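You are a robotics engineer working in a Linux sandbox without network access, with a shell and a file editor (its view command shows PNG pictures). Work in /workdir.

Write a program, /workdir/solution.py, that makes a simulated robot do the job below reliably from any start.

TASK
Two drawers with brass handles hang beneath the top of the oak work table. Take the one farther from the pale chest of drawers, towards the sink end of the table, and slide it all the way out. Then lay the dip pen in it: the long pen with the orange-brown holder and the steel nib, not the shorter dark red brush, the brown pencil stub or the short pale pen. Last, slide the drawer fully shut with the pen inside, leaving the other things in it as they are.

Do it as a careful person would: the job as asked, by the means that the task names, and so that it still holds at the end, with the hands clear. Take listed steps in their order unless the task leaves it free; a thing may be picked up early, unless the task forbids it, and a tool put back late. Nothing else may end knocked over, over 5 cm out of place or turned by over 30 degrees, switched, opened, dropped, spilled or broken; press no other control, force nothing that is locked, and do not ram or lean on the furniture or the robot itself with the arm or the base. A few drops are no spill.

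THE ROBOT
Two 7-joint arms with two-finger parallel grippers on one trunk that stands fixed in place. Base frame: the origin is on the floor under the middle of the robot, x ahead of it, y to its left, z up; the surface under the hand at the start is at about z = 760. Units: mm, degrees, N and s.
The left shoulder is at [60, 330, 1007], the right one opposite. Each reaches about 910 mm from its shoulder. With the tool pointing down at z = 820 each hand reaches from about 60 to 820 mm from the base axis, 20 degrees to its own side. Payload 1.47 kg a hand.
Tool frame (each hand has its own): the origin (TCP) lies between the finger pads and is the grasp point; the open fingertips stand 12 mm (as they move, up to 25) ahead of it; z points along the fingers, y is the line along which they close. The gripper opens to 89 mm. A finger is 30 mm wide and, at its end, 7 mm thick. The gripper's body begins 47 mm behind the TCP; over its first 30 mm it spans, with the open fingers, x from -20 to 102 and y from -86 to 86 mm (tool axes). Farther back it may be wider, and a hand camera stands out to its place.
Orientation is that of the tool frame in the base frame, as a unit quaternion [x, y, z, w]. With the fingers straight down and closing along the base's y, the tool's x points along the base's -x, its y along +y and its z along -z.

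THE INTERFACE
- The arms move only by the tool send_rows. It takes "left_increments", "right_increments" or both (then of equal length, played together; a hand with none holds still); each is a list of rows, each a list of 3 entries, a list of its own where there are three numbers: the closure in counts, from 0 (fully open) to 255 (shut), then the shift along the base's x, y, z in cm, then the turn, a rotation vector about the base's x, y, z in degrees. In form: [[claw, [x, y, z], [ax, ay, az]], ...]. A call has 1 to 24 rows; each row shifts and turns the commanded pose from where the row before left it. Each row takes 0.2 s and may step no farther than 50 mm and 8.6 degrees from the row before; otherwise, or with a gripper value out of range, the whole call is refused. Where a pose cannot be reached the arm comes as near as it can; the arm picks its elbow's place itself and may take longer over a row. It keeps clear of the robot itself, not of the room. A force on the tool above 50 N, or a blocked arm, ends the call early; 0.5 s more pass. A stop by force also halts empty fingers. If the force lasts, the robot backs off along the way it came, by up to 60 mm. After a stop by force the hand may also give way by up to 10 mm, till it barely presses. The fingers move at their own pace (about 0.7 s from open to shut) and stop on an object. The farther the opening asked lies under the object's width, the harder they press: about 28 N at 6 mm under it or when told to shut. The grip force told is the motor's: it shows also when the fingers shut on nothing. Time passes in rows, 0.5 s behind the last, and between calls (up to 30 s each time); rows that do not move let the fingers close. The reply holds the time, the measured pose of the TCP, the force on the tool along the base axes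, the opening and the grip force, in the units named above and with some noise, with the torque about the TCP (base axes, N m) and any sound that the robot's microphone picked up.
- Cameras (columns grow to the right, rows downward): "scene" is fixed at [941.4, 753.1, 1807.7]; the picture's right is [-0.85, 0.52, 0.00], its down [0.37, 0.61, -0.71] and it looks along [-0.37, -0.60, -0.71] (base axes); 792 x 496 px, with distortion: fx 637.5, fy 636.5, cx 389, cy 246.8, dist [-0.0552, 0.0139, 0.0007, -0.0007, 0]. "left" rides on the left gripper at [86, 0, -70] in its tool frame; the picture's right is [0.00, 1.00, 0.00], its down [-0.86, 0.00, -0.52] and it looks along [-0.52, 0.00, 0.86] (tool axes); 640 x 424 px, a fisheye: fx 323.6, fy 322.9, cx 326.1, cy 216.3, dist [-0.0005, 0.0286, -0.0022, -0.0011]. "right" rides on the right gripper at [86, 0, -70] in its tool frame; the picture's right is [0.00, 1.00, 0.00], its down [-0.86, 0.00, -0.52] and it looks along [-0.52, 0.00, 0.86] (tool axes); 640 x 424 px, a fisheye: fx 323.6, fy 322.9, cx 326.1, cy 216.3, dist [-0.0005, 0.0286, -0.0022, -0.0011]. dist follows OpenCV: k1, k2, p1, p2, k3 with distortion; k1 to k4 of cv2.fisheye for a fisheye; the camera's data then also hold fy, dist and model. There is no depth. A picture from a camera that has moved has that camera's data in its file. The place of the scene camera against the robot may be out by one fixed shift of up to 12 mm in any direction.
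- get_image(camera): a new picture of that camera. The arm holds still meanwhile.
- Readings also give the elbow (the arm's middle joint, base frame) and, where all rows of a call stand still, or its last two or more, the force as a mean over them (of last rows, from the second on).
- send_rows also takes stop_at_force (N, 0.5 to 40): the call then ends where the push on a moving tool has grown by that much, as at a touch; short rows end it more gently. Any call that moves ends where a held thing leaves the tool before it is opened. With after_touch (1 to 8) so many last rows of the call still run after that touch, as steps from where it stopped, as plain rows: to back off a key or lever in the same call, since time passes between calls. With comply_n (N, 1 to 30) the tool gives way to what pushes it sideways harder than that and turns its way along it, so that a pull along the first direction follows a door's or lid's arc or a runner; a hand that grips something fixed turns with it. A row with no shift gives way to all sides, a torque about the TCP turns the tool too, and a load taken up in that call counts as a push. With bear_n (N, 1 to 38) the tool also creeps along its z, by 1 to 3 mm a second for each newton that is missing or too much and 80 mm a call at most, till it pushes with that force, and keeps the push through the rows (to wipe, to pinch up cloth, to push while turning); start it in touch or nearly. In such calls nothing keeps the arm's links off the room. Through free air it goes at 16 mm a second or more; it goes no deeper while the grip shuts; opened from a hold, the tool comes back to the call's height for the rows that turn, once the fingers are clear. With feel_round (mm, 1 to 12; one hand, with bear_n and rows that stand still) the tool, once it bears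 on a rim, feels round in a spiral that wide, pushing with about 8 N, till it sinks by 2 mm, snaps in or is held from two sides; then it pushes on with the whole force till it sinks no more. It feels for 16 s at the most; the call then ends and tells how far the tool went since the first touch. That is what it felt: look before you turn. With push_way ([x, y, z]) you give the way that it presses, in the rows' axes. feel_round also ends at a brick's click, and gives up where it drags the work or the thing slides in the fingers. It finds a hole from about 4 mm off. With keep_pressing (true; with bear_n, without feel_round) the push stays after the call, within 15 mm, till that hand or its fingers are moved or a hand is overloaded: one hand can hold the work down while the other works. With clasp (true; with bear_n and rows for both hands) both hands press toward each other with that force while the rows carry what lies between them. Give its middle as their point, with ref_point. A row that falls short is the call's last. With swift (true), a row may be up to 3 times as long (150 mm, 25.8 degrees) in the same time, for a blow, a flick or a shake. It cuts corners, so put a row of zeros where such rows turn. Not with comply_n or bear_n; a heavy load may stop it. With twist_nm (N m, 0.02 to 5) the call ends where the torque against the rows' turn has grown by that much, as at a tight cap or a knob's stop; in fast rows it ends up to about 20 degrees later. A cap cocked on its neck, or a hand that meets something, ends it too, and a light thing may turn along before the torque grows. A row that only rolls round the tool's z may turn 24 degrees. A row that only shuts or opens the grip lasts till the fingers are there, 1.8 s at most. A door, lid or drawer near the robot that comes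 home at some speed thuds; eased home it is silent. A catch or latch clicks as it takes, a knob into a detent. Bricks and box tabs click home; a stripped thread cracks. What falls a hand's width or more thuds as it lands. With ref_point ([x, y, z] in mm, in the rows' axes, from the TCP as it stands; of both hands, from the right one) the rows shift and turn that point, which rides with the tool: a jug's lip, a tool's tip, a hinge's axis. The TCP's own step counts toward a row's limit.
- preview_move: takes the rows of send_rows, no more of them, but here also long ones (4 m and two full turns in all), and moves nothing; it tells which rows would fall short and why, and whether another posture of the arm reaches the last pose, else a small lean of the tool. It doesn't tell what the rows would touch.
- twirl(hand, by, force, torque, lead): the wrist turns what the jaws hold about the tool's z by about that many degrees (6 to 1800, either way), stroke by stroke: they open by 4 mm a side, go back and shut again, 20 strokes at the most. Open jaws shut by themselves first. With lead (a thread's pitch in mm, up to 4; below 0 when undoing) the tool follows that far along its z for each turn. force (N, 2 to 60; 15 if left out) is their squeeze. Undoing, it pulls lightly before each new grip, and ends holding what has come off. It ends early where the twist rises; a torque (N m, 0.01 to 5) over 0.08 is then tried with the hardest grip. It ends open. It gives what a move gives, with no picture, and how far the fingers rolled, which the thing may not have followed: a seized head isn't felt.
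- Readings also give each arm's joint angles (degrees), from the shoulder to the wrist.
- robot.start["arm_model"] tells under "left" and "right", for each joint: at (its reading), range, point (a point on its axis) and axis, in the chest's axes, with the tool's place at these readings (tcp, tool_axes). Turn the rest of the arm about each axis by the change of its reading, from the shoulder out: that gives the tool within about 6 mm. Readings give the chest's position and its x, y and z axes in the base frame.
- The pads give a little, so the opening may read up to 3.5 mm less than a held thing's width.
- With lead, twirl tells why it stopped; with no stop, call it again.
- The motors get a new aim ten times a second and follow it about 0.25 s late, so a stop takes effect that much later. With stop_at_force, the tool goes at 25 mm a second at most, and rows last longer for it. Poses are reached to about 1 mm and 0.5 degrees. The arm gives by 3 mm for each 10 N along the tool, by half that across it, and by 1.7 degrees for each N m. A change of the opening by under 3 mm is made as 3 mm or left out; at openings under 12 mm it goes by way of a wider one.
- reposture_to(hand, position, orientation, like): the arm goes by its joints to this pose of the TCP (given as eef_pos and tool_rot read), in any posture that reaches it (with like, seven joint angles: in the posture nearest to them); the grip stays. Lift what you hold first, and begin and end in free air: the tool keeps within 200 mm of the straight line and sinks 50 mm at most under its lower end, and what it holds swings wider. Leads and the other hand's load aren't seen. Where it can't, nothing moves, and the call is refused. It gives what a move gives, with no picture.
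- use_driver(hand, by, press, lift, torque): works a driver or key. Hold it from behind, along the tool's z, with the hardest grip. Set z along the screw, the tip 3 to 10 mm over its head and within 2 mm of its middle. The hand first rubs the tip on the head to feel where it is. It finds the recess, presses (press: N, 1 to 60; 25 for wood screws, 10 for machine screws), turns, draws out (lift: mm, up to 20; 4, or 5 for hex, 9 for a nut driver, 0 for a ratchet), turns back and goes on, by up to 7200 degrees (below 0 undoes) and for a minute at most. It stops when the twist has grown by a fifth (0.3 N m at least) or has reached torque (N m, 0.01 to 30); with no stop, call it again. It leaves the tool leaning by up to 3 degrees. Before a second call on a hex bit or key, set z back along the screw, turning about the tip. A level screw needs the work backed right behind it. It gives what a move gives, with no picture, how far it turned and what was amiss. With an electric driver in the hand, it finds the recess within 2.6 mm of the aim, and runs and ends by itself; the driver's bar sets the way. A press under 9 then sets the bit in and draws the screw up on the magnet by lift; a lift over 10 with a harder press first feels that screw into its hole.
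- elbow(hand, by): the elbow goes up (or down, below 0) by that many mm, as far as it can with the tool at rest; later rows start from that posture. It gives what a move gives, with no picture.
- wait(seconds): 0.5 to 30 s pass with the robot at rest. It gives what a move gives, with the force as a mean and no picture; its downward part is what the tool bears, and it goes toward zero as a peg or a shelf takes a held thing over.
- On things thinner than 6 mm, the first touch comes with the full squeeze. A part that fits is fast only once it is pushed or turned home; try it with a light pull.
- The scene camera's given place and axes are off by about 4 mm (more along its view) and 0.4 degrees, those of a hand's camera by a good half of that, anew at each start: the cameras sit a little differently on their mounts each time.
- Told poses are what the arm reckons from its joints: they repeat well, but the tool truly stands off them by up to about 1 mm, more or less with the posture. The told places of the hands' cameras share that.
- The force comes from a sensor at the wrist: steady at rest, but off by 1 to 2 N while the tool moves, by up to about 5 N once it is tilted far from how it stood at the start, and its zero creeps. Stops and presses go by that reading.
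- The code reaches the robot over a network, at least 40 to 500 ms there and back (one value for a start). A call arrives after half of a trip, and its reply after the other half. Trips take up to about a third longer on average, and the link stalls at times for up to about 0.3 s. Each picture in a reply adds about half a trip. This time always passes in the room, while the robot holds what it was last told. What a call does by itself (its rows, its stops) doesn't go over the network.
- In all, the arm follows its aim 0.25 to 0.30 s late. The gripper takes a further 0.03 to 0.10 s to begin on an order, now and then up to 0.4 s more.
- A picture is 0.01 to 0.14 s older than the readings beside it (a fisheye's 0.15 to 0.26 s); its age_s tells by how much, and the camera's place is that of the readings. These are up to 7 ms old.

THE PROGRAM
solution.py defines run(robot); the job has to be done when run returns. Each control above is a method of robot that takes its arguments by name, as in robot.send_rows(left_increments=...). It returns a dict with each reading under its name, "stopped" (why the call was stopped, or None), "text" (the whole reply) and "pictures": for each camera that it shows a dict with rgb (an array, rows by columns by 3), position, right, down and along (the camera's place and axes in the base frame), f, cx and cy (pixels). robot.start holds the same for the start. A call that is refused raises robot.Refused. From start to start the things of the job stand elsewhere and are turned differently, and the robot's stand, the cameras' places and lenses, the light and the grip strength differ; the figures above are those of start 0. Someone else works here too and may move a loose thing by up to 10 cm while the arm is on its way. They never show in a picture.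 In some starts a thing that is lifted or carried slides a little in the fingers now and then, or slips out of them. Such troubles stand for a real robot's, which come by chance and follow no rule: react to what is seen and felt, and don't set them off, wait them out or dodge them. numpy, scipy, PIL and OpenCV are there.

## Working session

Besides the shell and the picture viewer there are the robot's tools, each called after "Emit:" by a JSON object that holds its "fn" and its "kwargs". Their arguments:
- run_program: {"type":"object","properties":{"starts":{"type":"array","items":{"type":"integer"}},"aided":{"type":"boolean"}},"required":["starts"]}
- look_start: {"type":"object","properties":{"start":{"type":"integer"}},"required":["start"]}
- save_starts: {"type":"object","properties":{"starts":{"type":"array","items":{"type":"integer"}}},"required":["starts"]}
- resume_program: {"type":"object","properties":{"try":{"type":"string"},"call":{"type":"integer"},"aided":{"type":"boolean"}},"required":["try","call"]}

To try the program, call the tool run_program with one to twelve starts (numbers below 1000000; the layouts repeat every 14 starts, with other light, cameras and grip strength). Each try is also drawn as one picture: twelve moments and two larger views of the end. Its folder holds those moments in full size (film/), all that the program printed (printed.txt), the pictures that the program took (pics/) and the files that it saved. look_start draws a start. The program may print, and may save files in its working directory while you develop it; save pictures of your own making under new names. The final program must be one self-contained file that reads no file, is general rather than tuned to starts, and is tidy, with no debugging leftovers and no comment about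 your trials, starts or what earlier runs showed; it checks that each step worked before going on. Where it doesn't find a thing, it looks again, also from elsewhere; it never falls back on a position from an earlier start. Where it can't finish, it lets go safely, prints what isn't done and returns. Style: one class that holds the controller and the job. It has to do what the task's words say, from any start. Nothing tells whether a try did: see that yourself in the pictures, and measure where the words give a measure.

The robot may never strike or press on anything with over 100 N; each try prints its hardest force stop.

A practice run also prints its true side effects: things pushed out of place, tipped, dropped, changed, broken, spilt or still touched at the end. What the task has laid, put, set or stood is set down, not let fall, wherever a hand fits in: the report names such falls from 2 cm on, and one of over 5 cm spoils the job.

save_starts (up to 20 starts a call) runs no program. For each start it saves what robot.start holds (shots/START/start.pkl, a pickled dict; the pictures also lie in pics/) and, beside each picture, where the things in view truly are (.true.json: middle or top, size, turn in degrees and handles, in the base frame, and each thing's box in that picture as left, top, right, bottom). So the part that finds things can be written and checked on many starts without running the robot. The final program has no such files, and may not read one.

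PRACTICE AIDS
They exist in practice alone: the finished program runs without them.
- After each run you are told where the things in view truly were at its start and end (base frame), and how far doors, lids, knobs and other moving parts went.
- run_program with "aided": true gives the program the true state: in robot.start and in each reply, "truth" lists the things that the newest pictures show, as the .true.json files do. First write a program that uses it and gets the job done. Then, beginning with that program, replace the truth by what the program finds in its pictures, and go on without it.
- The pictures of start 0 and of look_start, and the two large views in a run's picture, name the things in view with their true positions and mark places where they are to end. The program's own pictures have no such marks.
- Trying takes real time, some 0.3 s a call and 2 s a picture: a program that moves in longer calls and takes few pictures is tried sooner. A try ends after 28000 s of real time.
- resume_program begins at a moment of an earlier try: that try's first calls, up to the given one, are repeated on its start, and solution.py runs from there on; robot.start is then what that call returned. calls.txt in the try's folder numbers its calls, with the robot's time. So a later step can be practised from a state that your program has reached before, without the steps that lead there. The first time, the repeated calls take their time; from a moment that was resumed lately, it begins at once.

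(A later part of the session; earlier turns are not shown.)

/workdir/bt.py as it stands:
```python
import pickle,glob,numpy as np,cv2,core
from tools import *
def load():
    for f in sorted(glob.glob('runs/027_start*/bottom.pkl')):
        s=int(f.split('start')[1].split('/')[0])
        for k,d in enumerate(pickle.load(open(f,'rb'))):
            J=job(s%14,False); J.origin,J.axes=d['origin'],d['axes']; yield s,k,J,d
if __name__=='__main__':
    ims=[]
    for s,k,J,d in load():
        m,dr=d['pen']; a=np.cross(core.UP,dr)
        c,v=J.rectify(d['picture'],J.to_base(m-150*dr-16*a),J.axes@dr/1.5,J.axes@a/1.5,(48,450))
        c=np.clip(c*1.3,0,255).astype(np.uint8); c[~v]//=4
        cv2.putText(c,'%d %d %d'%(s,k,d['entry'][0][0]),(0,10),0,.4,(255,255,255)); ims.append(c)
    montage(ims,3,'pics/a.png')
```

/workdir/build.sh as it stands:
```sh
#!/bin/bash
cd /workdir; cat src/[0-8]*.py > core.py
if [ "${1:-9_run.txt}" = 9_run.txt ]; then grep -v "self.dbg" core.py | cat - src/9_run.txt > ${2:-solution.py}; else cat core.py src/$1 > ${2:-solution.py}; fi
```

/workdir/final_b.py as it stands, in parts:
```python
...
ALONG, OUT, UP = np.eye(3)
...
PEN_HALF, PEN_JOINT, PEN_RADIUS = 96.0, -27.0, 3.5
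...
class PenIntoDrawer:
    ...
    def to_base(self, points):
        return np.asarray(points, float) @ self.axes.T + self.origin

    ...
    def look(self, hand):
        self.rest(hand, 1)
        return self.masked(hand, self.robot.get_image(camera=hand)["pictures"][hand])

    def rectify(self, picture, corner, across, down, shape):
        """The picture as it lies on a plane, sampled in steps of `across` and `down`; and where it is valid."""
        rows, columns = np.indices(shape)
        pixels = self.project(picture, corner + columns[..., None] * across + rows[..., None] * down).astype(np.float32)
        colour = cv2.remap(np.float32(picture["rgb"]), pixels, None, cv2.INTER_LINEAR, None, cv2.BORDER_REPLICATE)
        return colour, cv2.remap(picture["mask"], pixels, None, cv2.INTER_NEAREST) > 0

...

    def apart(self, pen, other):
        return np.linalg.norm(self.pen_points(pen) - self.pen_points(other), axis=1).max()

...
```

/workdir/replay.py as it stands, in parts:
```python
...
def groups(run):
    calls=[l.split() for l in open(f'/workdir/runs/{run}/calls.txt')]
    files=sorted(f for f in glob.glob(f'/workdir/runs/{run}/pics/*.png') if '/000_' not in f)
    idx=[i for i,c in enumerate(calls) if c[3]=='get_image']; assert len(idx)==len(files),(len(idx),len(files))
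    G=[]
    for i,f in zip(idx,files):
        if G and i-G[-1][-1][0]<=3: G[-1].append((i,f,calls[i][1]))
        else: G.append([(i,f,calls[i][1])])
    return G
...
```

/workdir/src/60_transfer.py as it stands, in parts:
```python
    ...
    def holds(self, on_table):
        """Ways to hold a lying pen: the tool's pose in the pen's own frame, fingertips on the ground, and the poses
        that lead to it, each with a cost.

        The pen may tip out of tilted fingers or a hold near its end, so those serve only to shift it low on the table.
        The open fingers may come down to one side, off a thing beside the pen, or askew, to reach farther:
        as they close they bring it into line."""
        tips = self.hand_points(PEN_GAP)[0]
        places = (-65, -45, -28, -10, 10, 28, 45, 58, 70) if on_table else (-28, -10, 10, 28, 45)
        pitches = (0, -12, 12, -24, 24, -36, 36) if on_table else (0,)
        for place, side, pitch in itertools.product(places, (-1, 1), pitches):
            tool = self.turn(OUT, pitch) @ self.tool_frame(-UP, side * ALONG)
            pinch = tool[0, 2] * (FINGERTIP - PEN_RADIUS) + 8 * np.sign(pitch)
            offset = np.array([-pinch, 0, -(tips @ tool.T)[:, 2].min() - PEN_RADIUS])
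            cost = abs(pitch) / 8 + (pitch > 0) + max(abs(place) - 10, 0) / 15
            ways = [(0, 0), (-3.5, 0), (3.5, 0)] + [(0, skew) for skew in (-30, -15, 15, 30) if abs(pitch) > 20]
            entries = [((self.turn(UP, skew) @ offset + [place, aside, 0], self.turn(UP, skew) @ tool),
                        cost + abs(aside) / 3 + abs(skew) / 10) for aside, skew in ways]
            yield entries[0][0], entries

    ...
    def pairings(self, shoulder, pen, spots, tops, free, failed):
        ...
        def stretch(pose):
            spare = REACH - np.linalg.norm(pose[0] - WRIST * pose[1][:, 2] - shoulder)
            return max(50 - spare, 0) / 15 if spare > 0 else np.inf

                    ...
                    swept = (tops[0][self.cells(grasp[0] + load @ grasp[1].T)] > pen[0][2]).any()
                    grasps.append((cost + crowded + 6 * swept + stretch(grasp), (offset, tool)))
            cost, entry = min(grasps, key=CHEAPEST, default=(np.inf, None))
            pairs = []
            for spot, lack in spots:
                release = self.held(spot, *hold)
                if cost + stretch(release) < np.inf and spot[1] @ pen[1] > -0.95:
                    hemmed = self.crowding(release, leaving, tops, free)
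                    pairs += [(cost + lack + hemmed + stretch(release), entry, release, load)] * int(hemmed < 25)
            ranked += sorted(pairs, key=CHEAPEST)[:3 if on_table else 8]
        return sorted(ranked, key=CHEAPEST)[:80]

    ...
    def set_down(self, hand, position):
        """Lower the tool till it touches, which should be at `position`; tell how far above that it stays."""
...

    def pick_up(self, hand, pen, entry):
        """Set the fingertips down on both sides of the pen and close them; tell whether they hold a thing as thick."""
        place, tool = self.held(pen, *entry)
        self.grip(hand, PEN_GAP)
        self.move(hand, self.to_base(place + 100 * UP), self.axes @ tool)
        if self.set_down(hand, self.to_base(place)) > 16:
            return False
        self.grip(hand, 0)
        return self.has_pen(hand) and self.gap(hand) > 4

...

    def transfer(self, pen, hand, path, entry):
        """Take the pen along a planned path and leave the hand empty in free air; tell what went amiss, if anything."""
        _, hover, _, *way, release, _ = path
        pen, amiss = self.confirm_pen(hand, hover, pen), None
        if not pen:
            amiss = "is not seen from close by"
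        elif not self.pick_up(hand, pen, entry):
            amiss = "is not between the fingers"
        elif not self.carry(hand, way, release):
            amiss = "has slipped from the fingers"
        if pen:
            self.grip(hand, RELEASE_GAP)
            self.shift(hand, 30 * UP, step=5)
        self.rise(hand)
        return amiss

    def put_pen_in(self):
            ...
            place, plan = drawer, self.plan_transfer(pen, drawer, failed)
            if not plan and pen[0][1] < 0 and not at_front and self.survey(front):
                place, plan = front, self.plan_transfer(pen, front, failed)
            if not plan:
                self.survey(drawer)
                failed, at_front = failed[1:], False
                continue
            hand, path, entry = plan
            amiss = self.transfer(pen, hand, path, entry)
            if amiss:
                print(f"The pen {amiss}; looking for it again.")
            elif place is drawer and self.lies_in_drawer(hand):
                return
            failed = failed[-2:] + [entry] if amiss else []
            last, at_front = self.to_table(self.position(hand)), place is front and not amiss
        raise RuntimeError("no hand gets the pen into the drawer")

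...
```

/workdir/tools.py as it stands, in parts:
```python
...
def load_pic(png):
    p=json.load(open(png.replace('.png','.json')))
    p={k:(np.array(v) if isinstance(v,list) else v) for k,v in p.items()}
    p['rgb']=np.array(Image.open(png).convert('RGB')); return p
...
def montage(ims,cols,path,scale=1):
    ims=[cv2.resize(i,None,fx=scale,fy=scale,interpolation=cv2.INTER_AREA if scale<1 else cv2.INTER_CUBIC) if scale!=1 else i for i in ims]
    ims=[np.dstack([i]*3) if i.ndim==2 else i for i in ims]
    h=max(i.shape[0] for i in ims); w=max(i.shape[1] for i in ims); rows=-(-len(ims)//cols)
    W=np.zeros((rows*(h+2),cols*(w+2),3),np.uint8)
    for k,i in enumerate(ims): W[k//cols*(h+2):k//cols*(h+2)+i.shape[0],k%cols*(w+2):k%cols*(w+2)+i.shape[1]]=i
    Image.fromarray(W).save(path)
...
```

```bash
cd /workdir && cp -r src src_bak_027 && python3 - <<'E'
p='src/50_pen.py'; s=open(p).read()
s=s.replace('''    def apart(self, pen, other):''','''    def has_moved(self, picture, pen):
        """Whether the oak, steel and holder seen along a pen's line fit it better if it lies farther on or back."""
        along, across, aside = np.arange(-200, 200), np.arange(-16, 17), np.cross(UP, pen[1])
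        corner = self.to_base(pen[0] + along[0] * pen[1] + across[0] * aside)
        strip, valid = self.rectify(picture, corner, self.axes @ pen[1], self.axes @ aside, (len(across), len(along)))
        shades = cv2.blur(strip, (7, 3))[abs(across) < 9] / (np.median(strip[abs(across) > 10], 0) + 1)
        kinds = np.where((shades @ [1, -0.8, -0.2]).max(0) > 0.17, 2, abs(shades - 1).max((0, 2)) > 0.5)
        slides = np.arange(-120, 121, 5)
        expected = np.digitize(along - slides[:, None], [-PEN_HALF, PEN_JOINT, PEN_HALF]) % 3
        agreed = ((expected == kinds) & valid.all(0)).sum(1)
        return agreed[abs(slides) > 35].max() > agreed[abs(slides) < 15].max() + 10

    def apart(self, pen, other):''')
open(p,'w').write(s)
p='src/60_transfer.py'; s=open(p).read()
s=s.replace('''        """Ways to hold a lying pen: the tool's pose in the pen's own frame, fingertips on the ground, and the poses
        that lead to it, each with a cost.
''','''        """Ways to hold a lying pen: the tool's pose in the pen's own frame, fingertips on the ground, and its entries,
        the poses of the open hand that lead to that hold, each with a cost.
''')
s=s.replace('''                    pairs += [(cost + lack + hemmed + stretch(release), entry, release, load)] * int(hemmed < 25)
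''','''                    if hemmed < 25:
                        pairs.append((cost + lack + hemmed + stretch(release), entry, release, load))
''')
s=s.replace('''    def pick_up(self, hand, pen, entry):
        """Set the fingertips down on both sides of the pen and close them; tell whether they hold a thing as thick."""
''','''    def pick_up(self, hand, pen, entry, wary):
        """Set the fingertips down on both sides of the pen and close them, if `wary` only after a last look at it;
        tell whether they hold a thing as thick."""
''')
s=s.replace('''        if self.set_down(hand, self.to_base(place)) > 16:
''','''        if self.set_down(hand, self.to_base(place)) > 16 or (wary and self.has_moved(self.look(hand), pen)):
''')
s=s.replace("def transfer(self, pen, hand, path, entry):","def transfer(self, pen, hand, path, entry, wary):")
s=s.replace("self.pick_up(hand, pen, entry):\n            amiss = \"is not between the fingers\"","self.pick_up(hand, pen, entry, wary):\n            amiss = \"does not lie between the fingers as planned\"")
s=s.replace("amiss = self.transfer(pen, hand, path, entry)","amiss = self.transfer(pen, hand, path, entry, wary=pen[0][1] < 0 and len(failed) < 2)")
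open(p,'w').write(s)
E
./build.sh && diff final_b.py solution.py; awk 'length>120{print FILENAME": "FNR}' solution.py; wc -l solution.py
cat > bt4.py <<'E'
from bt import *
D=list(load())
print(sum(J.has_moved(d['picture'],d['pen']) for s,k,J,d in D), len(D))
for sh in (-100,-80,-60,60,80,100): print(sh,np.mean([J.has_moved(d['picture'],(d['pen'][0]-sh*d['pen'][1],d['pen'][1])) for s,k,J,d in D if abs(d['entry'][0][0]-sh)<90]).round(2))
E
python3 bt4.py; python3 -m pyflakes solution.py 2>&1 | head; cat src/9_log.txt
```

```text
852a853,864
>     def has_moved(self, picture, pen):
>         """Whether the oak, steel and holder seen along a pen's line fit it better if it lies farther on or back."""
>         along, across, aside = np.arange(-200, 200), np.arange(-16, 17), np.cross(UP, pen[1])
>         corner = self.to_base(pen[0] + along[0] * pen[1] + across[0] * aside)
>         strip, valid = self.rectify(picture, corner, self.axes @ pen[1], self.axes @ aside, (len(across), len(along)))
>         shades = cv2.blur(strip, (7, 3))[abs(across) < 9] / (np.median(strip[abs(across) > 10], 0) + 1)
>         kinds = np.where((shades @ [1, -0.8, -0.2]).max(0) > 0.17, 2, abs(shades - 1).max((0, 2)) > 0.5)
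>         slides = np.arange(-120, 121, 5)
>         expected = np.digitize(along - slides[:, None], [-PEN_HALF, PEN_JOINT, PEN_HALF]) % 3
>         agreed = ((expected == kinds) & valid.all(0)).sum(1)
>         return agreed[abs(slides) > 35].max() > agreed[abs(slides) < 15].max() + 10
> 
890,891c902,903
<         """Ways to hold a lying pen: the tool's pose in the pen's own frame, fingertips on the ground, and the poses
<         that lead to it, each with a cost.
---
>         """Ways to hold a lying pen: the tool's pose in the pen's own frame, fingertips on the ground, and its entries,
>         the poses of the open hand that lead to that hold, each with a cost.
996c1008,1009
<                     pairs += [(cost + lack + hemmed + stretch(release), entry, release, load)] * int(hemmed < 25)
---
>                     if hemmed < 25:
>                         pairs.append((cost + lack + hemmed + stretch(release), entry, release, load))
1048,1049c1061,1063
<     def pick_up(self, hand, pen, entry):
<         """Set the fingertips down on both sides of the pen and close them; tell whether they hold a thing as thick."""
---
>     def pick_up(self, hand, pen, entry, wary):
>         """Set the fingertips down on both sides of the pen and close them, if `wary` only after a last look at it;
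>         tell whether they hold a thing as thick."""
1053c1067
<         if self.set_down(hand, self.to_base(place)) > 16:
---
>         if self.set_down(hand, self.to_base(place)) > 16 or (wary and self.has_moved(self.look(hand), pen)):
1089c1103
<     def transfer(self, pen, hand, path, entry):
---
>     def transfer(self, pen, hand, path, entry, wary):
1095,1096c1109,1110
<         elif not self.pick_up(hand, pen, entry):
<             amiss = "is not between the fingers"
---
>         elif not self.pick_up(hand, pen, entry, wary):
>             amiss = "does not lie between the fingers as planned"
1127c1141
<             amiss = self.transfer(pen, hand, path, entry)
---
>             amiss = self.transfer(pen, hand, path, entry, wary=pen[0][1] < 0 and len(failed) < 2)
1178 solution.py
0 43
-100 0.94
-80 0.83
-60 0.89
60 0.8
80 0.92
100 0.87
python3.13: No module named pyflakes


import time, traceback, pickle
LOG=open('log.txt','w')
def log(*a): print(*a,file=LOG,flush=True)
def short(v):
    if isinstance(v,np.ndarray): return str(np.round(v,1 if np.abs(v).max()>1.01 else 2).tolist()) if 0<v.size<8 else 'arr'
    if isinstance(v,dict): return 'dict'
    if isinstance(v,(list,tuple)): return '('+','.join(short(x) for x in v[:4])+')'
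    if isinstance(v,float): return '%.1f'%v
    return str(v)[:30]
COUNT=[0]
def wrap(name):
    f=getattr(PenIntoDrawer,name)
    def g(self,*a,**k):
        t=time.process_time()
        try: r=f(self,*a,**k)
        except Exception as e:
            log(self.now['time'],name,'RAISED',repr(e)[:200]); raise
        h=a[0] if a and isinstance(a[0],str) else None
        if name=='chart':
            COUNT[0]+=1
            pickle.dump(dict(pictures=a[0],centre=a[1],origin=self.origin,axes=self.axes,pulled=self.pulled,clutter=self.clutter.astype(np.float16),bare=self.bare),open('chart%d.pkl'%COUNT[0],'wb'))
        extra=[]
        if name=='fit_pen': extra=[getattr(self,'dbg',None)]; self.dbg=None
        if name in('find_table','find_handle','work_drawer'): extra=['ORIGIN',short(self.origin),self.axes[:,1].round(4),short(self.to_base(self.bar)),self.pulled]
        if name=='go_to_best' and r: r_=(r[0],r[2])
        elif name=='plan_transfer' and r: r_=(r[0],(r[2][0],r[2][1][:,2],r[2][1][:,0]),(self.to_table(r[1][-2][0]),r[1][-2][1][:,0]@self.axes),r[1][4][0][2])
        elif name=='pens_in': r_=[(round(float(p[0])*100),p[1][:2].round()) for p in r]
        else: r_=r
        log(self.now['time'],name,'' if name in('go_to_best','pick_up','carry','confirm_pen') else short(a),k or '','->',short(r_),*extra,*( [short(self.to_table(self.position(h))),short(self.force(h)),self.gap(h),short(np.degrees(self.joints(h)).round())] if h else []),(self.now['stopped'] or '')[:60],'cpu %.1f'%(time.process_time()-t))
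        return r
    setattr(PenIntoDrawer,name,g)
for name in 'find_table find_handle work_drawer table_edge crossing measure_bar take_bar slide go go_to_best move shift grip chart pens_in fit_pen find_pen plan_transfer set_down confirm_pen pick_up carry lies_in_drawer'.split(): wrap(name)
def run(robot):
    try: PenIntoDrawer(robot).do_job()
    except Exception: log(traceback.format_exc()); print('CRASHED',traceback.format_exc()[-300:])
```

Emit:
{"fn": "run_program", "kwargs": {"starts": [121,122,123,124,125,126,127]}}

```text
start 121: the program ran to its end; ended at 347 s after 147 calls; force stops 0; side effects: none; picture: runs/028_start121/film.png
truly, at the start (base frame, mm): pen drawer middle [906.0, -128.0, 665.0], slid to 0.0 (shut 0.0, open 320.0); dip pen middle [653.0, -391.0, 764.0], turned 139.0 degrees; brown pencil stub middle [470.0, -470.0, 762.0], turned -135.0 degrees; fine red brush middle [513.0, -513.0, 761.0], turned -135.0 degrees; natural sponge middle [849.0, -459.0, 779.0]; cut glass dish middle [851.0, -458.0, 774.0], turned -135.0 degrees; watercolour block middle [931.0, -245.0, 765.0], turned -132.0 degrees; slant palette middle [784.0, -525.0, 772.0], turned -135.0 degrees; wooden cover middle [782.0, -526.0, 763.0], turned -135.0 degrees; gamboge lump middle [782.0, -542.0, 776.0], turned -135.0 degrees; right ribbon tab middle [738.0, -574.0, 763.0], turned to -1.0 degrees (shut 0.0, open 50.0); gilt ink stick middle [727.0, -580.0, 764.0], turned -135.0 degrees; brass hook middle [833.0, -565.0, 812.0], turned to -0.0 degrees (shut 0.0, open 80.0); brass drawer pull middle [836.0, -557.0, 779.0], turned to 0.0 degrees (shut 0.0, open 85.0)
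truly, at the end (base frame, mm): pen drawer middle [906.0, -128.0, 665.0], slid to -0.0 (shut 0.0, open 320.0); quill pen middle [379.0, -604.0, 763.0], turned -135.0 degrees; brown pencil stub middle [470.0, -470.0, 762.0], turned -135.0 degrees; fine red brush middle [513.0, -513.0, 761.0], turned -135.0 degrees; trial card middle [446.0, -707.0, 761.0], turned -139.0 degrees; slate inkstone middle [612.0, -661.0, 770.0], turned -135.0 degrees; supply drawer middle [412.0, -624.0, 665.0], slid to 0.0 (shut 0.0, open 320.0); embosser lever middle [288.0, -938.0, 969.0], turned to -0.0 degrees (shut 0.0, open 50.0); soapstone seal middle [573.0, -799.0, 794.0], turned -127.0 degrees
truly, parts that move: pen drawer slides from 0 (shut) to 320 (open) mm: 0 at the start, 0 to 320 on the way, -0 at the end; right ribbon tab turns from 0 (shut) to 50 (open) degrees: -1 at the start, -1 to -1 on the way, -1 at the end; brass hook turns from 0 (shut) to 80 (open) degrees: -0 at the start, -0 to -0 on the way, -0 at the end; brass drawer pull turns from 0 (shut) to 85 (open) degrees: 0 at the start, 0 to 0 on the way, 0 at the end; supply drawer slides from 0 (shut) to 320 (open) mm: 0 at the start, 0 to 0 on the way, 0 at the end; embosser lever turns from 0 (shut) to 50 (open) degrees: -0 at the start, -0 to -0 on the way, -0 at the end; bulldog clip jaw turns from 0 (shut) to 32 (open) degrees: -0 at the start, -0 to -0 on the way, -0 at the end; bulldog clip jaw turns from 0 (shut) to 32 (open) degrees: -0 at the start, -0 to -0 on the way, -0 at the end
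Done: the pen lies in the shut drawer.

start 122: the program ran to its end; ended at 386 s after 158 calls; force stops 0; side effects: none; picture: runs/028_start122/film.png
truly, at the start (base frame, mm): pen drawer middle [906.0, -128.0, 665.0], slid to 0.0 (shut 0.0, open 320.0); dip pen middle [762.0, -323.0, 764.0], turned -83.0 degrees; brown pencil stub middle [470.0, -470.0, 762.0], turned -135.0 degrees; fine red brush middle [513.0, -513.0, 761.0], turned -135.0 degrees
truly, at the end (base frame, mm): pen drawer middle [906.0, -128.0, 665.0], slid to 0.0 (shut 0.0, open 320.0); quill pen middle [379.0, -604.0, 763.0], turned -135.0 degrees; brown pencil stub middle [470.0, -470.0, 762.0], turned -135.0 degrees; fine red brush middle [513.0, -513.0, 761.0], turned -135.0 degrees; trial card middle [446.0, -707.0, 761.0], turned -139.0 degrees; slate inkstone middle [612.0, -661.0, 770.0], turned -135.0 degrees; supply drawer middle [412.0, -624.0, 665.0], slid to 0.0 (shut 0.0, open 320.0); soapstone seal middle [573.0, -799.0, 794.0], turned -127.0 degrees; embosser lever middle [288.0, -938.0, 969.0], turned to -0.0 degrees (shut 0.0, open 50.0)
truly, parts that move: pen drawer slides from 0 (shut) to 320 (open) mm: 0 at the start, 0 to 320 on the way, 0 at the end; supply drawer slides from 0 (shut) to 320 (open) mm: 0 at the start, 0 to 0 on the way, 0 at the end; embosser lever turns from 0 (shut) to 50 (open) degrees: -0 at the start, -0 to -0 on the way, -0 at the end; bulldog clip jaw turns from 0 (shut) to 32 (open) degrees: -0 at the start, -0 to -0 on the way, -0 at the end; bulldog clip jaw turns from 0 (shut) to 32 (open) degrees: -0 at the start, -0 to -0 on the way, -0 at the end; bulldog clip jaw turns from 0 (shut) to 32 (open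) degrees: -0 at the start, -0 to -0 on the way, -0 at the end; colour box lid turns from 0 (shut) to 100 (open) degrees: -0 at the start, -0 to -0 on the way, -0 at the end; colour box drawer slides from 0 (shut) to 110 (open) mm: 0 at the start, 0 to 0 on the way, 0 at the end
Done: the pen lies in the shut drawer.

start 123: the program ran to its end; ended at 379 s after 159 calls; force stops 0; side effects: none; picture: runs/028_start123/film.png
truly, at the start (base frame, mm): pen drawer middle [906.0, -199.0, 665.0], slid to 0.0 (shut 0.0, open 320.0); dip pen middle [753.0, -415.0, 764.0], turned 7.0 degrees; brown pencil stub middle [470.0, -541.0, 762.0], turned -135.0 degrees
truly, at the end (base frame, mm): pen drawer middle [906.0, -199.0, 665.0], slid to -0.0 (shut 0.0, open 320.0); brown pencil stub middle [470.0, -541.0, 762.0], turned -135.0 degrees; fine red brush middle [513.0, -583.0, 761.0], turned -135.0 degrees; quill pen middle [379.0, -675.0, 763.0], turned -135.0 degrees; trial card middle [446.0, -778.0, 761.0], turned -139.0 degrees; slate inkstone middle [612.0, -732.0, 770.0], turned -135.0 degrees
truly, parts that move: pen drawer slides from 0 (shut) to 320 (open) mm: 0 at the start, 0 to 320 on the way, -0 at the end; bulldog clip jaw turns from 0 (shut) to 32 (open) degrees: -0 at the start, -0 to -0 on the way, -0 at the end; bulldog clip jaw turns from 0 (shut) to 32 (open) degrees: -0 at the start, -0 to -0 on the way, -0 at the end; bulldog clip jaw turns from 0 (shut) to 32 (open) degrees: -0 at the start, -0 to -0 on the way, -0 at the end; supply drawer slides from 0 (shut) to 320 (open) mm: 0 at the start, 0 to 0 on the way, 0 at the end; colour box lid turns from 0 (shut) to 100 (open) degrees: -0 at the start, -0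 to -0 on the way, -0 at the end; colour box drawer slides from 0 (shut) to 110 (open) mm: 0 at the start, 0 to 0 on the way, 0 at the end; right ribbon tab turns from 0 (shut) to 50 (open) degrees: -1 at the start, -1 to -1 on the way, -1 at the end
Done: the pen lies in the shut drawer.

start 124: the program ran to its end; ended at 388 s after 162 calls; force stops 0; side effects: none; picture: runs/028_start124/film.png
truly, at the start (base frame, mm): pen drawer middle [871.0, -164.0, 665.0], slid to 0.0 (shut 0.0, open 320.0); dip pen middle [679.0, -416.0, 764.0], turned 62.0 degrees; brown pencil stub middle [435.0, -505.0, 762.0], turned -135.0 degrees; fine red brush middle [478.0, -548.0, 761.0], turned -135.0 degrees
truly, at the end (base frame, mm): pen drawer middle [871.0, -164.0, 665.0], slid to 0.0 (shut 0.0, open 320.0); brown pencil stub middle [435.0, -505.0, 762.0], turned -135.0 degrees; fine red brush middle [478.0, -548.0, 761.0], turned -135.0 degrees; quill pen middle [343.0, -640.0, 763.0], turned -135.0 degrees; trial card middle [410.0, -742.0, 761.0], turned -139.0 degrees; slate inkstone middle [576.0, -696.0, 770.0], turned -135.0 degrees; supply drawer middle [376.0, -659.0, 665.0], slid to 0.0 (shut 0.0, open 320.0)
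truly, parts that move: pen drawer slides from 0 (shut) to 320 (open) mm: 0 at the start, 0 to 320 on the way, 0 at the end; supply drawer slides from 0 (shut) to 320 (open) mm: 0 at the start, 0 to 0 on the way, 0 at the end; bulldog clip jaw turns from 0 (shut) to 32 (open) degrees: -0 at the start, -0 to -0 on the way, -0 at the end; bulldog clip jaw turns from 0 (shut) to 32 (open) degrees: -0 at the start, -0 to -0 on the way, -0 at the end; bulldog clip jaw turns from 0 (shut) to 32 (open) degrees: -0 at the start, -0 to -0 on the way, -0 at the end; bulldog clip jaw turns from 0 (shut) to 32 (open) degrees: -0 at the start, -0 to -0 on the way, -0 at the end; colour box lid turns from 0 (shut) to 100 (open) degrees: -0 at the start, -0 to -0 on the way, -0 at the end; colour box drawer slides from 0 (shut) to 110 (open) mm: 0 at the start, 0 to 0 on the way, 0 at the end
The pen does not lie between the fingers as planned; looking for it again.
Done: the pen lies in the shut drawer.

start 125: the program ran to its end; ended at 320 s after 145 calls; force stops 0; side effects: none; picture: runs/028_start125/film.png
truly, at the start (base frame, mm): pen drawer middle [871.0, -164.0, 665.0], slid to 0.0 (shut 0.0, open 320.0); dip pen middle [526.0, -608.0, 764.0], turned 40.0 degrees; brown pencil stub middle [435.0, -505.0, 762.0], turned -135.0 degrees; fine red brush middle [478.0, -548.0, 761.0], turned -135.0 degrees
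truly, at the end (base frame, mm): pen drawer middle [871.0, -164.0, 665.0], slid to 0.0 (shut 0.0, open 320.0); brown pencil stub middle [435.0, -505.0, 762.0], turned -135.0 degrees; fine red brush middle [478.0, -548.0, 761.0], turned -135.0 degrees; quill pen middle [343.0, -640.0, 763.0], turned -135.0 degrees; trial card middle [410.0, -742.0, 761.0], turned -139.0 degrees; slate inkstone middle [576.0, -696.0, 770.0], turned -135.0 degrees; supply drawer middle [376.0, -659.0, 665.0], slid to 0.0 (shut 0.0, open 320.0)
truly, parts that move: pen drawer slides from 0 (shut) to 320 (open) mm: 0 at the start, 0 to 320 on the way, 0 at the end; supply drawer slides from 0 (shut) to 320 (open) mm: 0 at the start, 0 to 0 on the way, 0 at the end; bulldog clip jaw turns from 0 (shut) to 32 (open) degrees: -0 at the start, -0 to -0 on the way, -0 at the end; bulldog clip jaw turns from 0 (shut) to 32 (open) degrees: -0 at the start, -0 to -0 on the way, -0 at the end; bulldog clip jaw turns from 0 (shut) to 32 (open) degrees: -0 at the start, -0 to -0 on the way, -0 at the end; bulldog clip jaw turns from 0 (shut) to 32 (open) degrees: -0 at the start, -0 to -0 on the way, -0 at the end; brass hook turns from 0 (shut) to 80 (open) degrees: -0 at the start, -0 to -0 on the way, -0 at the end; brass drawer pull turns from 0 (shut) to 85 (open) degrees: 0 at the start, 0 to 0 on the way, 0 at the end
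Done: the pen lies in the shut drawer.

start 126: the program ran to its end; ended at 438 s after 195 calls; force stops 0; side effects: none; picture: runs/028_start126/film.png
truly, at the start (base frame, mm): pen drawer middle [906.0, -128.0, 665.0], slid to 0.0 (shut 0.0, open 320.0); dip pen middle [588.0, -512.0, 764.0], turned -116.0 degrees; brown pencil stub middle [470.0, -470.0, 762.0], turned -135.0 degrees; fine red brush middle [513.0, -513.0, 761.0], turned -135.0 degrees
truly, at the end (base frame, mm): pen drawer middle [906.0, -128.0, 665.0], slid to -0.0 (shut 0.0, open 320.0); quill pen middle [379.0, -604.0, 763.0], turned -135.0 degrees; brown pencil stub middle [470.0, -470.0, 762.0], turned -135.0 degrees; fine red brush middle [517.0, -511.0, 762.0], turned -133.0 degrees; trial card middle [446.0, -707.0, 761.0], turned -139.0 degrees; slate inkstone middle [612.0, -661.0, 770.0], turned -135.0 degrees; supply drawer middle [412.0, -624.0, 665.0], slid to 0.0 (shut 0.0, open 320.0); embosser lever middle [288.0, -938.0, 969.0], turned to -0.0 degrees (shut 0.0, open 50.0); soapstone seal middle [573.0, -799.0, 794.0], turned -127.0 degrees
truly, parts that move: pen drawer slides from 0 (shut) to 320 (open) mm: 0 at the start, 0 to 320 on the way, -0 at the end; supply drawer slides from 0 (shut) to 320 (open) mm: 0 at the start, 0 to 0 on the way, 0 at the end; embosser lever turns from 0 (shut) to 50 (open) degrees: -0 at the start, -0 to -0 on the way, -0 at the end; bulldog clip jaw turns from 0 (shut) to 32 (open) degrees: -0 at the start, -0 to -0 on the way, -0 at the end; bulldog clip jaw turns from 0 (shut) to 32 (open) degrees: -0 at the start, -0 to -0 on the way, -0 at the end; bulldog clip jaw turns from 0 (shut) to 32 (open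) degrees: -0 at the start, -0 to -0 on the way, -0 at the end; bulldog clip jaw turns from 0 (shut) to 32 (open) degrees: -0 at the start, -0 to -0 on the way, -0 at the end; colour box lid turns from 0 (shut) to 100 (open) degrees: -0 at the start, -0 to -0 on the way, -0 at the end
The pen does not lie between the fingers as planned; looking for it again.
The pen has slipped from the fingers; looking for it again.
Done: the pen lies in the shut drawer.

start 127: the program ran to its end; ended at 301 s after 132 calls; force stops 0; side effects: none; picture: runs/028_start127/film.png
truly, at the start (base frame, mm): pen drawer middle [906.0, -128.0, 665.0], slid to 0.0 (shut 0.0, open 320.0); dip pen middle [675.0, -459.0, 764.0], turned 52.0 degrees; brown pencil stub middle [470.0, -470.0, 762.0], turned -135.0 degrees; fine red brush middle [513.0, -513.0, 761.0], turned -135.0 degrees; natural sponge middle [849.0, -459.0, 779.0]; cut glass dish middle [851.0, -458.0, 774.0], turned -135.0 degrees; slant palette middle [784.0, -525.0, 772.0], turned -135.0 degrees; watercolour block middle [931.0, -245.0, 765.0], turned -132.0 degrees; wooden cover middle [782.0, -526.0, 763.0], turned -135.0 degrees; gamboge lump middle [782.0, -542.0, 776.0], turned -135.0 degrees; gilt ink stick middle [727.0, -580.0, 764.0], turned -135.0 degrees; right ribbon tab middle [738.0, -574.0, 763.0], turned to -1.0 degrees (shut 0.0, open 50.0)
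truly, at the end (base frame, mm): pen drawer middle [906.0, -128.0, 665.0], slid to -0.0 (shut 0.0, open 320.0); quill pen middle [379.0, -604.0, 763.0], turned -135.0 degrees; brown pencil stub middle [470.0, -470.0, 762.0], turned -135.0 degrees; fine red brush middle [513.0, -513.0, 761.0], turned -135.0 degrees; trial card middle [446.0, -707.0, 761.0], turned -139.0 degrees; slate inkstone middle [612.0, -661.0, 770.0], turned -135.0 degrees; supply drawer middle [412.0, -624.0, 665.0], slid to 0.0 (shut 0.0, open 320.0); soapstone seal middle [573.0, -799.0, 794.0], turned -127.0 degrees; embosser lever middle [288.0, -938.0, 969.0], turned to -0.0 degrees (shut 0.0, open 50.0)
truly, parts that move: pen drawer slides from 0 (shut) to 320 (open) mm: 0 at the start, 0 to 320 on the way, -0 at the end; right ribbon tab turns from 0 (shut) to 50 (open) degrees: -1 at the start, -1 to -1 on the way, -1 at the end; brass hook turns from 0 (shut) to 80 (open) degrees: -0 at the start, -0 to -0 on the way, -0 at the end; supply drawer slides from 0 (shut) to 320 (open) mm: 0 at the start, 0 to 0 on the way, 0 at the end; embosser lever turns from 0 (shut) to 50 (open) degrees: -0 at the start, -0 to -0 on the way, -0 at the end; bulldog clip jaw turns from 0 (shut) to 32 (open) degrees: -0 at the start, -0 to -0 on the way, -0 at the end; bulldog clip jaw turns from 0 (shut) to 32 (open) degrees: -0 at the start, -0 to -0 on the way, -0 at the end; bulldog clip jaw turns from 0 (shut) to 32 (open) degrees: -0 at the start, -0 to -0 on the way, -0 at the end
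Done: the pen lies in the shut drawer.
```

View /workdir/runs/028_start126/film.png

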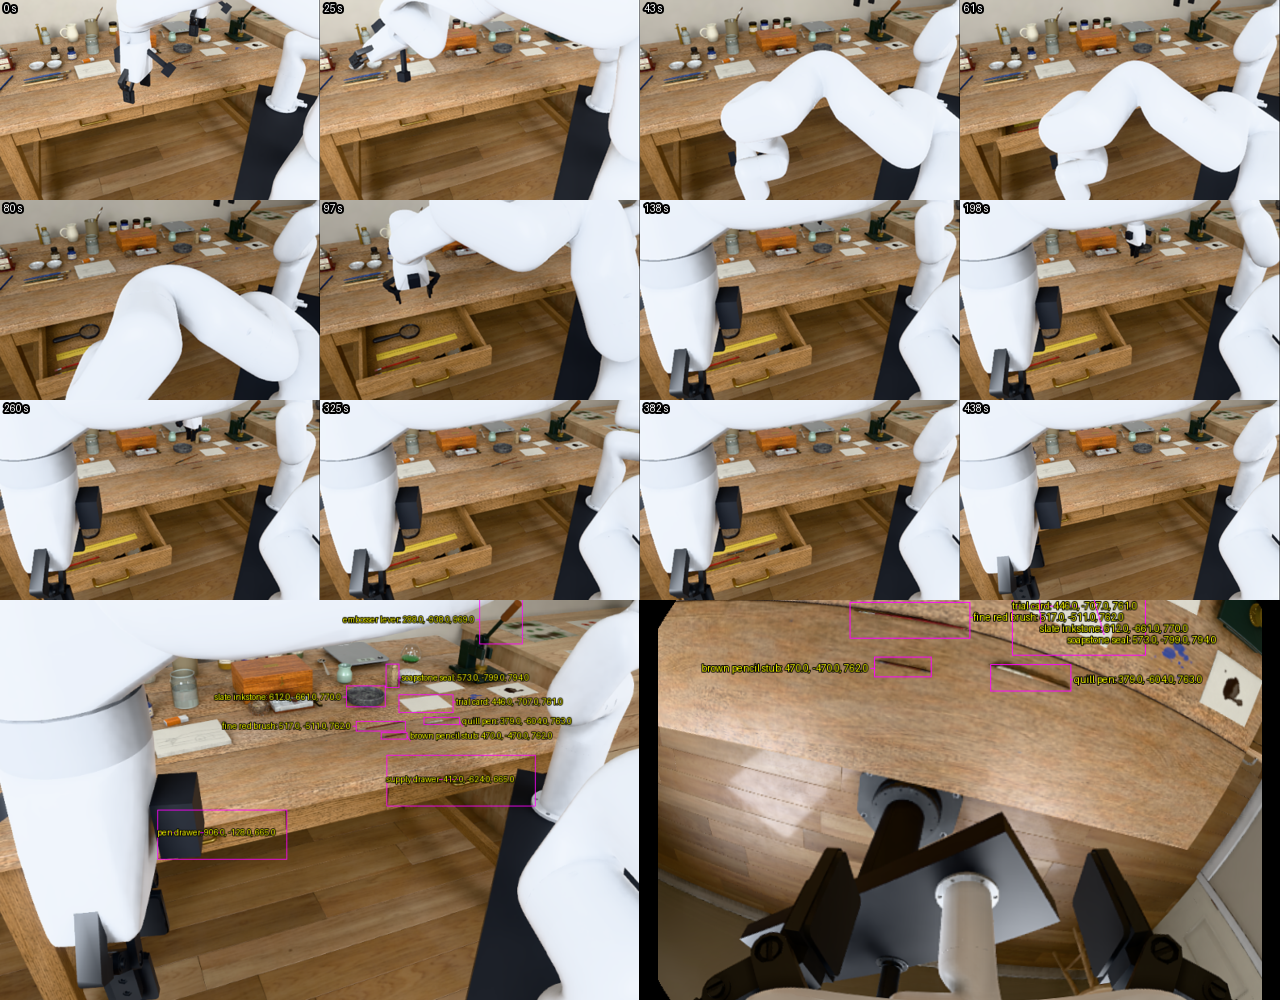

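```bash
cd /workdir && cp solution.py final_c.py; ls runs/028_start126 runs/028_start126/film; ls runs/028_start126/pics | grep png | tr '\n' ' '; grep -n -i "get_image" runs/028_start126/calls.txt | tail -42 | cut -c1-100 | head -5; sed -n '75,150p' runs/028_start126/calls.txt | cut -c1-150
```

```text
runs/028_start126:
calls.txt
film
film.png
pics
printed.txt
solution.py

runs/028_start126/film:
00_0s.png
01_25s.png
02_43s.png
03_61s.png
04_80s.png
05_97s.png
06_138s.png
07_198s.png
08_260s.png
09_325s.png
10_382s.png
11_438s.png
000_left.png 000_right.png 000_scene.png 003_left.png 007_right.png 015_left.png 019_left.png 029_left.png 032_left.png 052_left.png 055_left.png 065_left.png 068_left.png 072_left.png 075_left.png 083_right.png 086_right.png 089_right.png 092_right.png 099_right.png 107_right.png 116_right.png 120_right.png 123_right.png 126_right.png 135_right.png 142_right.png 154_right.png 158_right.png 161_right.png 164_right.png 171_right.png 191_right.png 200_left.png 203_left.png 219_left.png 222_left.png 3:3 3.6 s get_image
6:6 5.7 s get_image
12:12 27.7 s get_image
15:15 30.2 s get_image
23:23 45.0 s get_image
75 176.4 s reposture_to
76 177.8 s reposture_to
77 179.1 s send_rows
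78 180.4 s send_rows
79 181.2 s send_rows
80 181.4 s get_image
81 182.6 s send_rows
82 183.5 s send_rows
83 187.8 s send_rows
84 190.6 s send_rows
85 194.1 s send_rows
86 195.0 s send_rows
87 195.1 s get_image
88 196.3 s send_rows
89 198.1 s send_rows
90 199.8 s send_rows
91 203.7 s reposture_to
92 204.9 s reposture_to
93 206.3 s send_rows
94 207.2 s send_rows
95 207.3 s get_image
96 208.5 s send_rows
97 209.4 s send_rows
98 209.5 s get_image
99 210.9 s send_rows
100 211.8 s send_rows
101 211.9 s get_image
102 213.2 s send_rows
103 214.1 s send_rows
104 214.2 s get_image
105 246.2 s reposture_to
106 248.1 s reposture_to
107 250.0 s reposture_to
108 251.9 s reposture_to
109 253.7 s send_rows
110 255.8 s send_rows
111 257.5 s send_rows
112 257.6 s get_image
113 258.8 s send_rows
114 259.7 s send_rows
115 264.0 s send_rows
116 268.6 s send_rows
117 269.5 s send_rows
118 269.6 s get_image
119 270.8 s send_rows
120 272.4 s send_rows
121 274.1 s send_rows
122 275.1 s send_rows
123 277.0 s send_rows
124 278.4 s send_rows
125 282.6 s reposture_to
126 284.6 s reposture_to
127 286.1 s send_rows
128 286.9 s send_rows
129 287.0 s get_image
130 288.2 s send_rows
131 289.1 s send_rows
132 289.3 s get_image
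133 290.6 s send_rows
134 291.5 s send_rows
135 291.6 s get_image
136 292.7 s send_rows
137 293.6 s send_rows
138 293.8 s get_image
139 325.4 s reposture_to
140 326.9 s reposture_to
141 328.2 s send_rows
142 330.3 s send_rows
143 331.3 s send_rows
144 331.5 s get_image
145 333.5 s send_rows
146 334.4 s send_rows
147 338.6 s send_rows
148 343.0 s send_rows
149 344.3 s send_rows
150 346.0 s send_rows
```

```bash
cd /workdir && cat > ends.py <<'E'
import sys,glob,numpy as np,cv2
from tools import *
ims=[]
for d in sorted(sum((glob.glob('runs/'+a+'*') for a in sys.argv[1:]),[])):
    fs=sorted(glob.glob(d+'/pics/*.png'))
    # last picture looking down from above the table height
    for f in fs[::-1]:
        p=load_pic(f)
        if p['along'][2]<-.6: break
    im=np.clip(p['rgb']*min(2,110/p['rgb'].mean()),0,255).astype(np.uint8); cv2.putText(im,d[5:],(30,25),0,.8,(255,255,0),2); ims.append(im)
montage(ims,3,'pics/a.png',.7)
E
python3 ends.py 028; python3 - <<'E'
from tools import *
fs=['028_start126/pics/%s_right.png'%n for n in ('099','107','135','142','154','171')]
import glob
g=sorted(glob.glob('runs/028_start124/pics/*_right.png')); print([x[-13:-10] for x in g])
montage([load_pic('runs/'+f)['rgb'] for f in fs]+[load_pic(f)['rgb'] for f in g if load_pic(f)['position'][2]<990 and load_pic(f)['along'][2]<-.6][1:4],3,'pics/b.png',.7)
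E
```

```text
['000', '007', '086', '089', '092', '096', '103', '110', '120', '123', '126', '129', '136', '143', '159']
```

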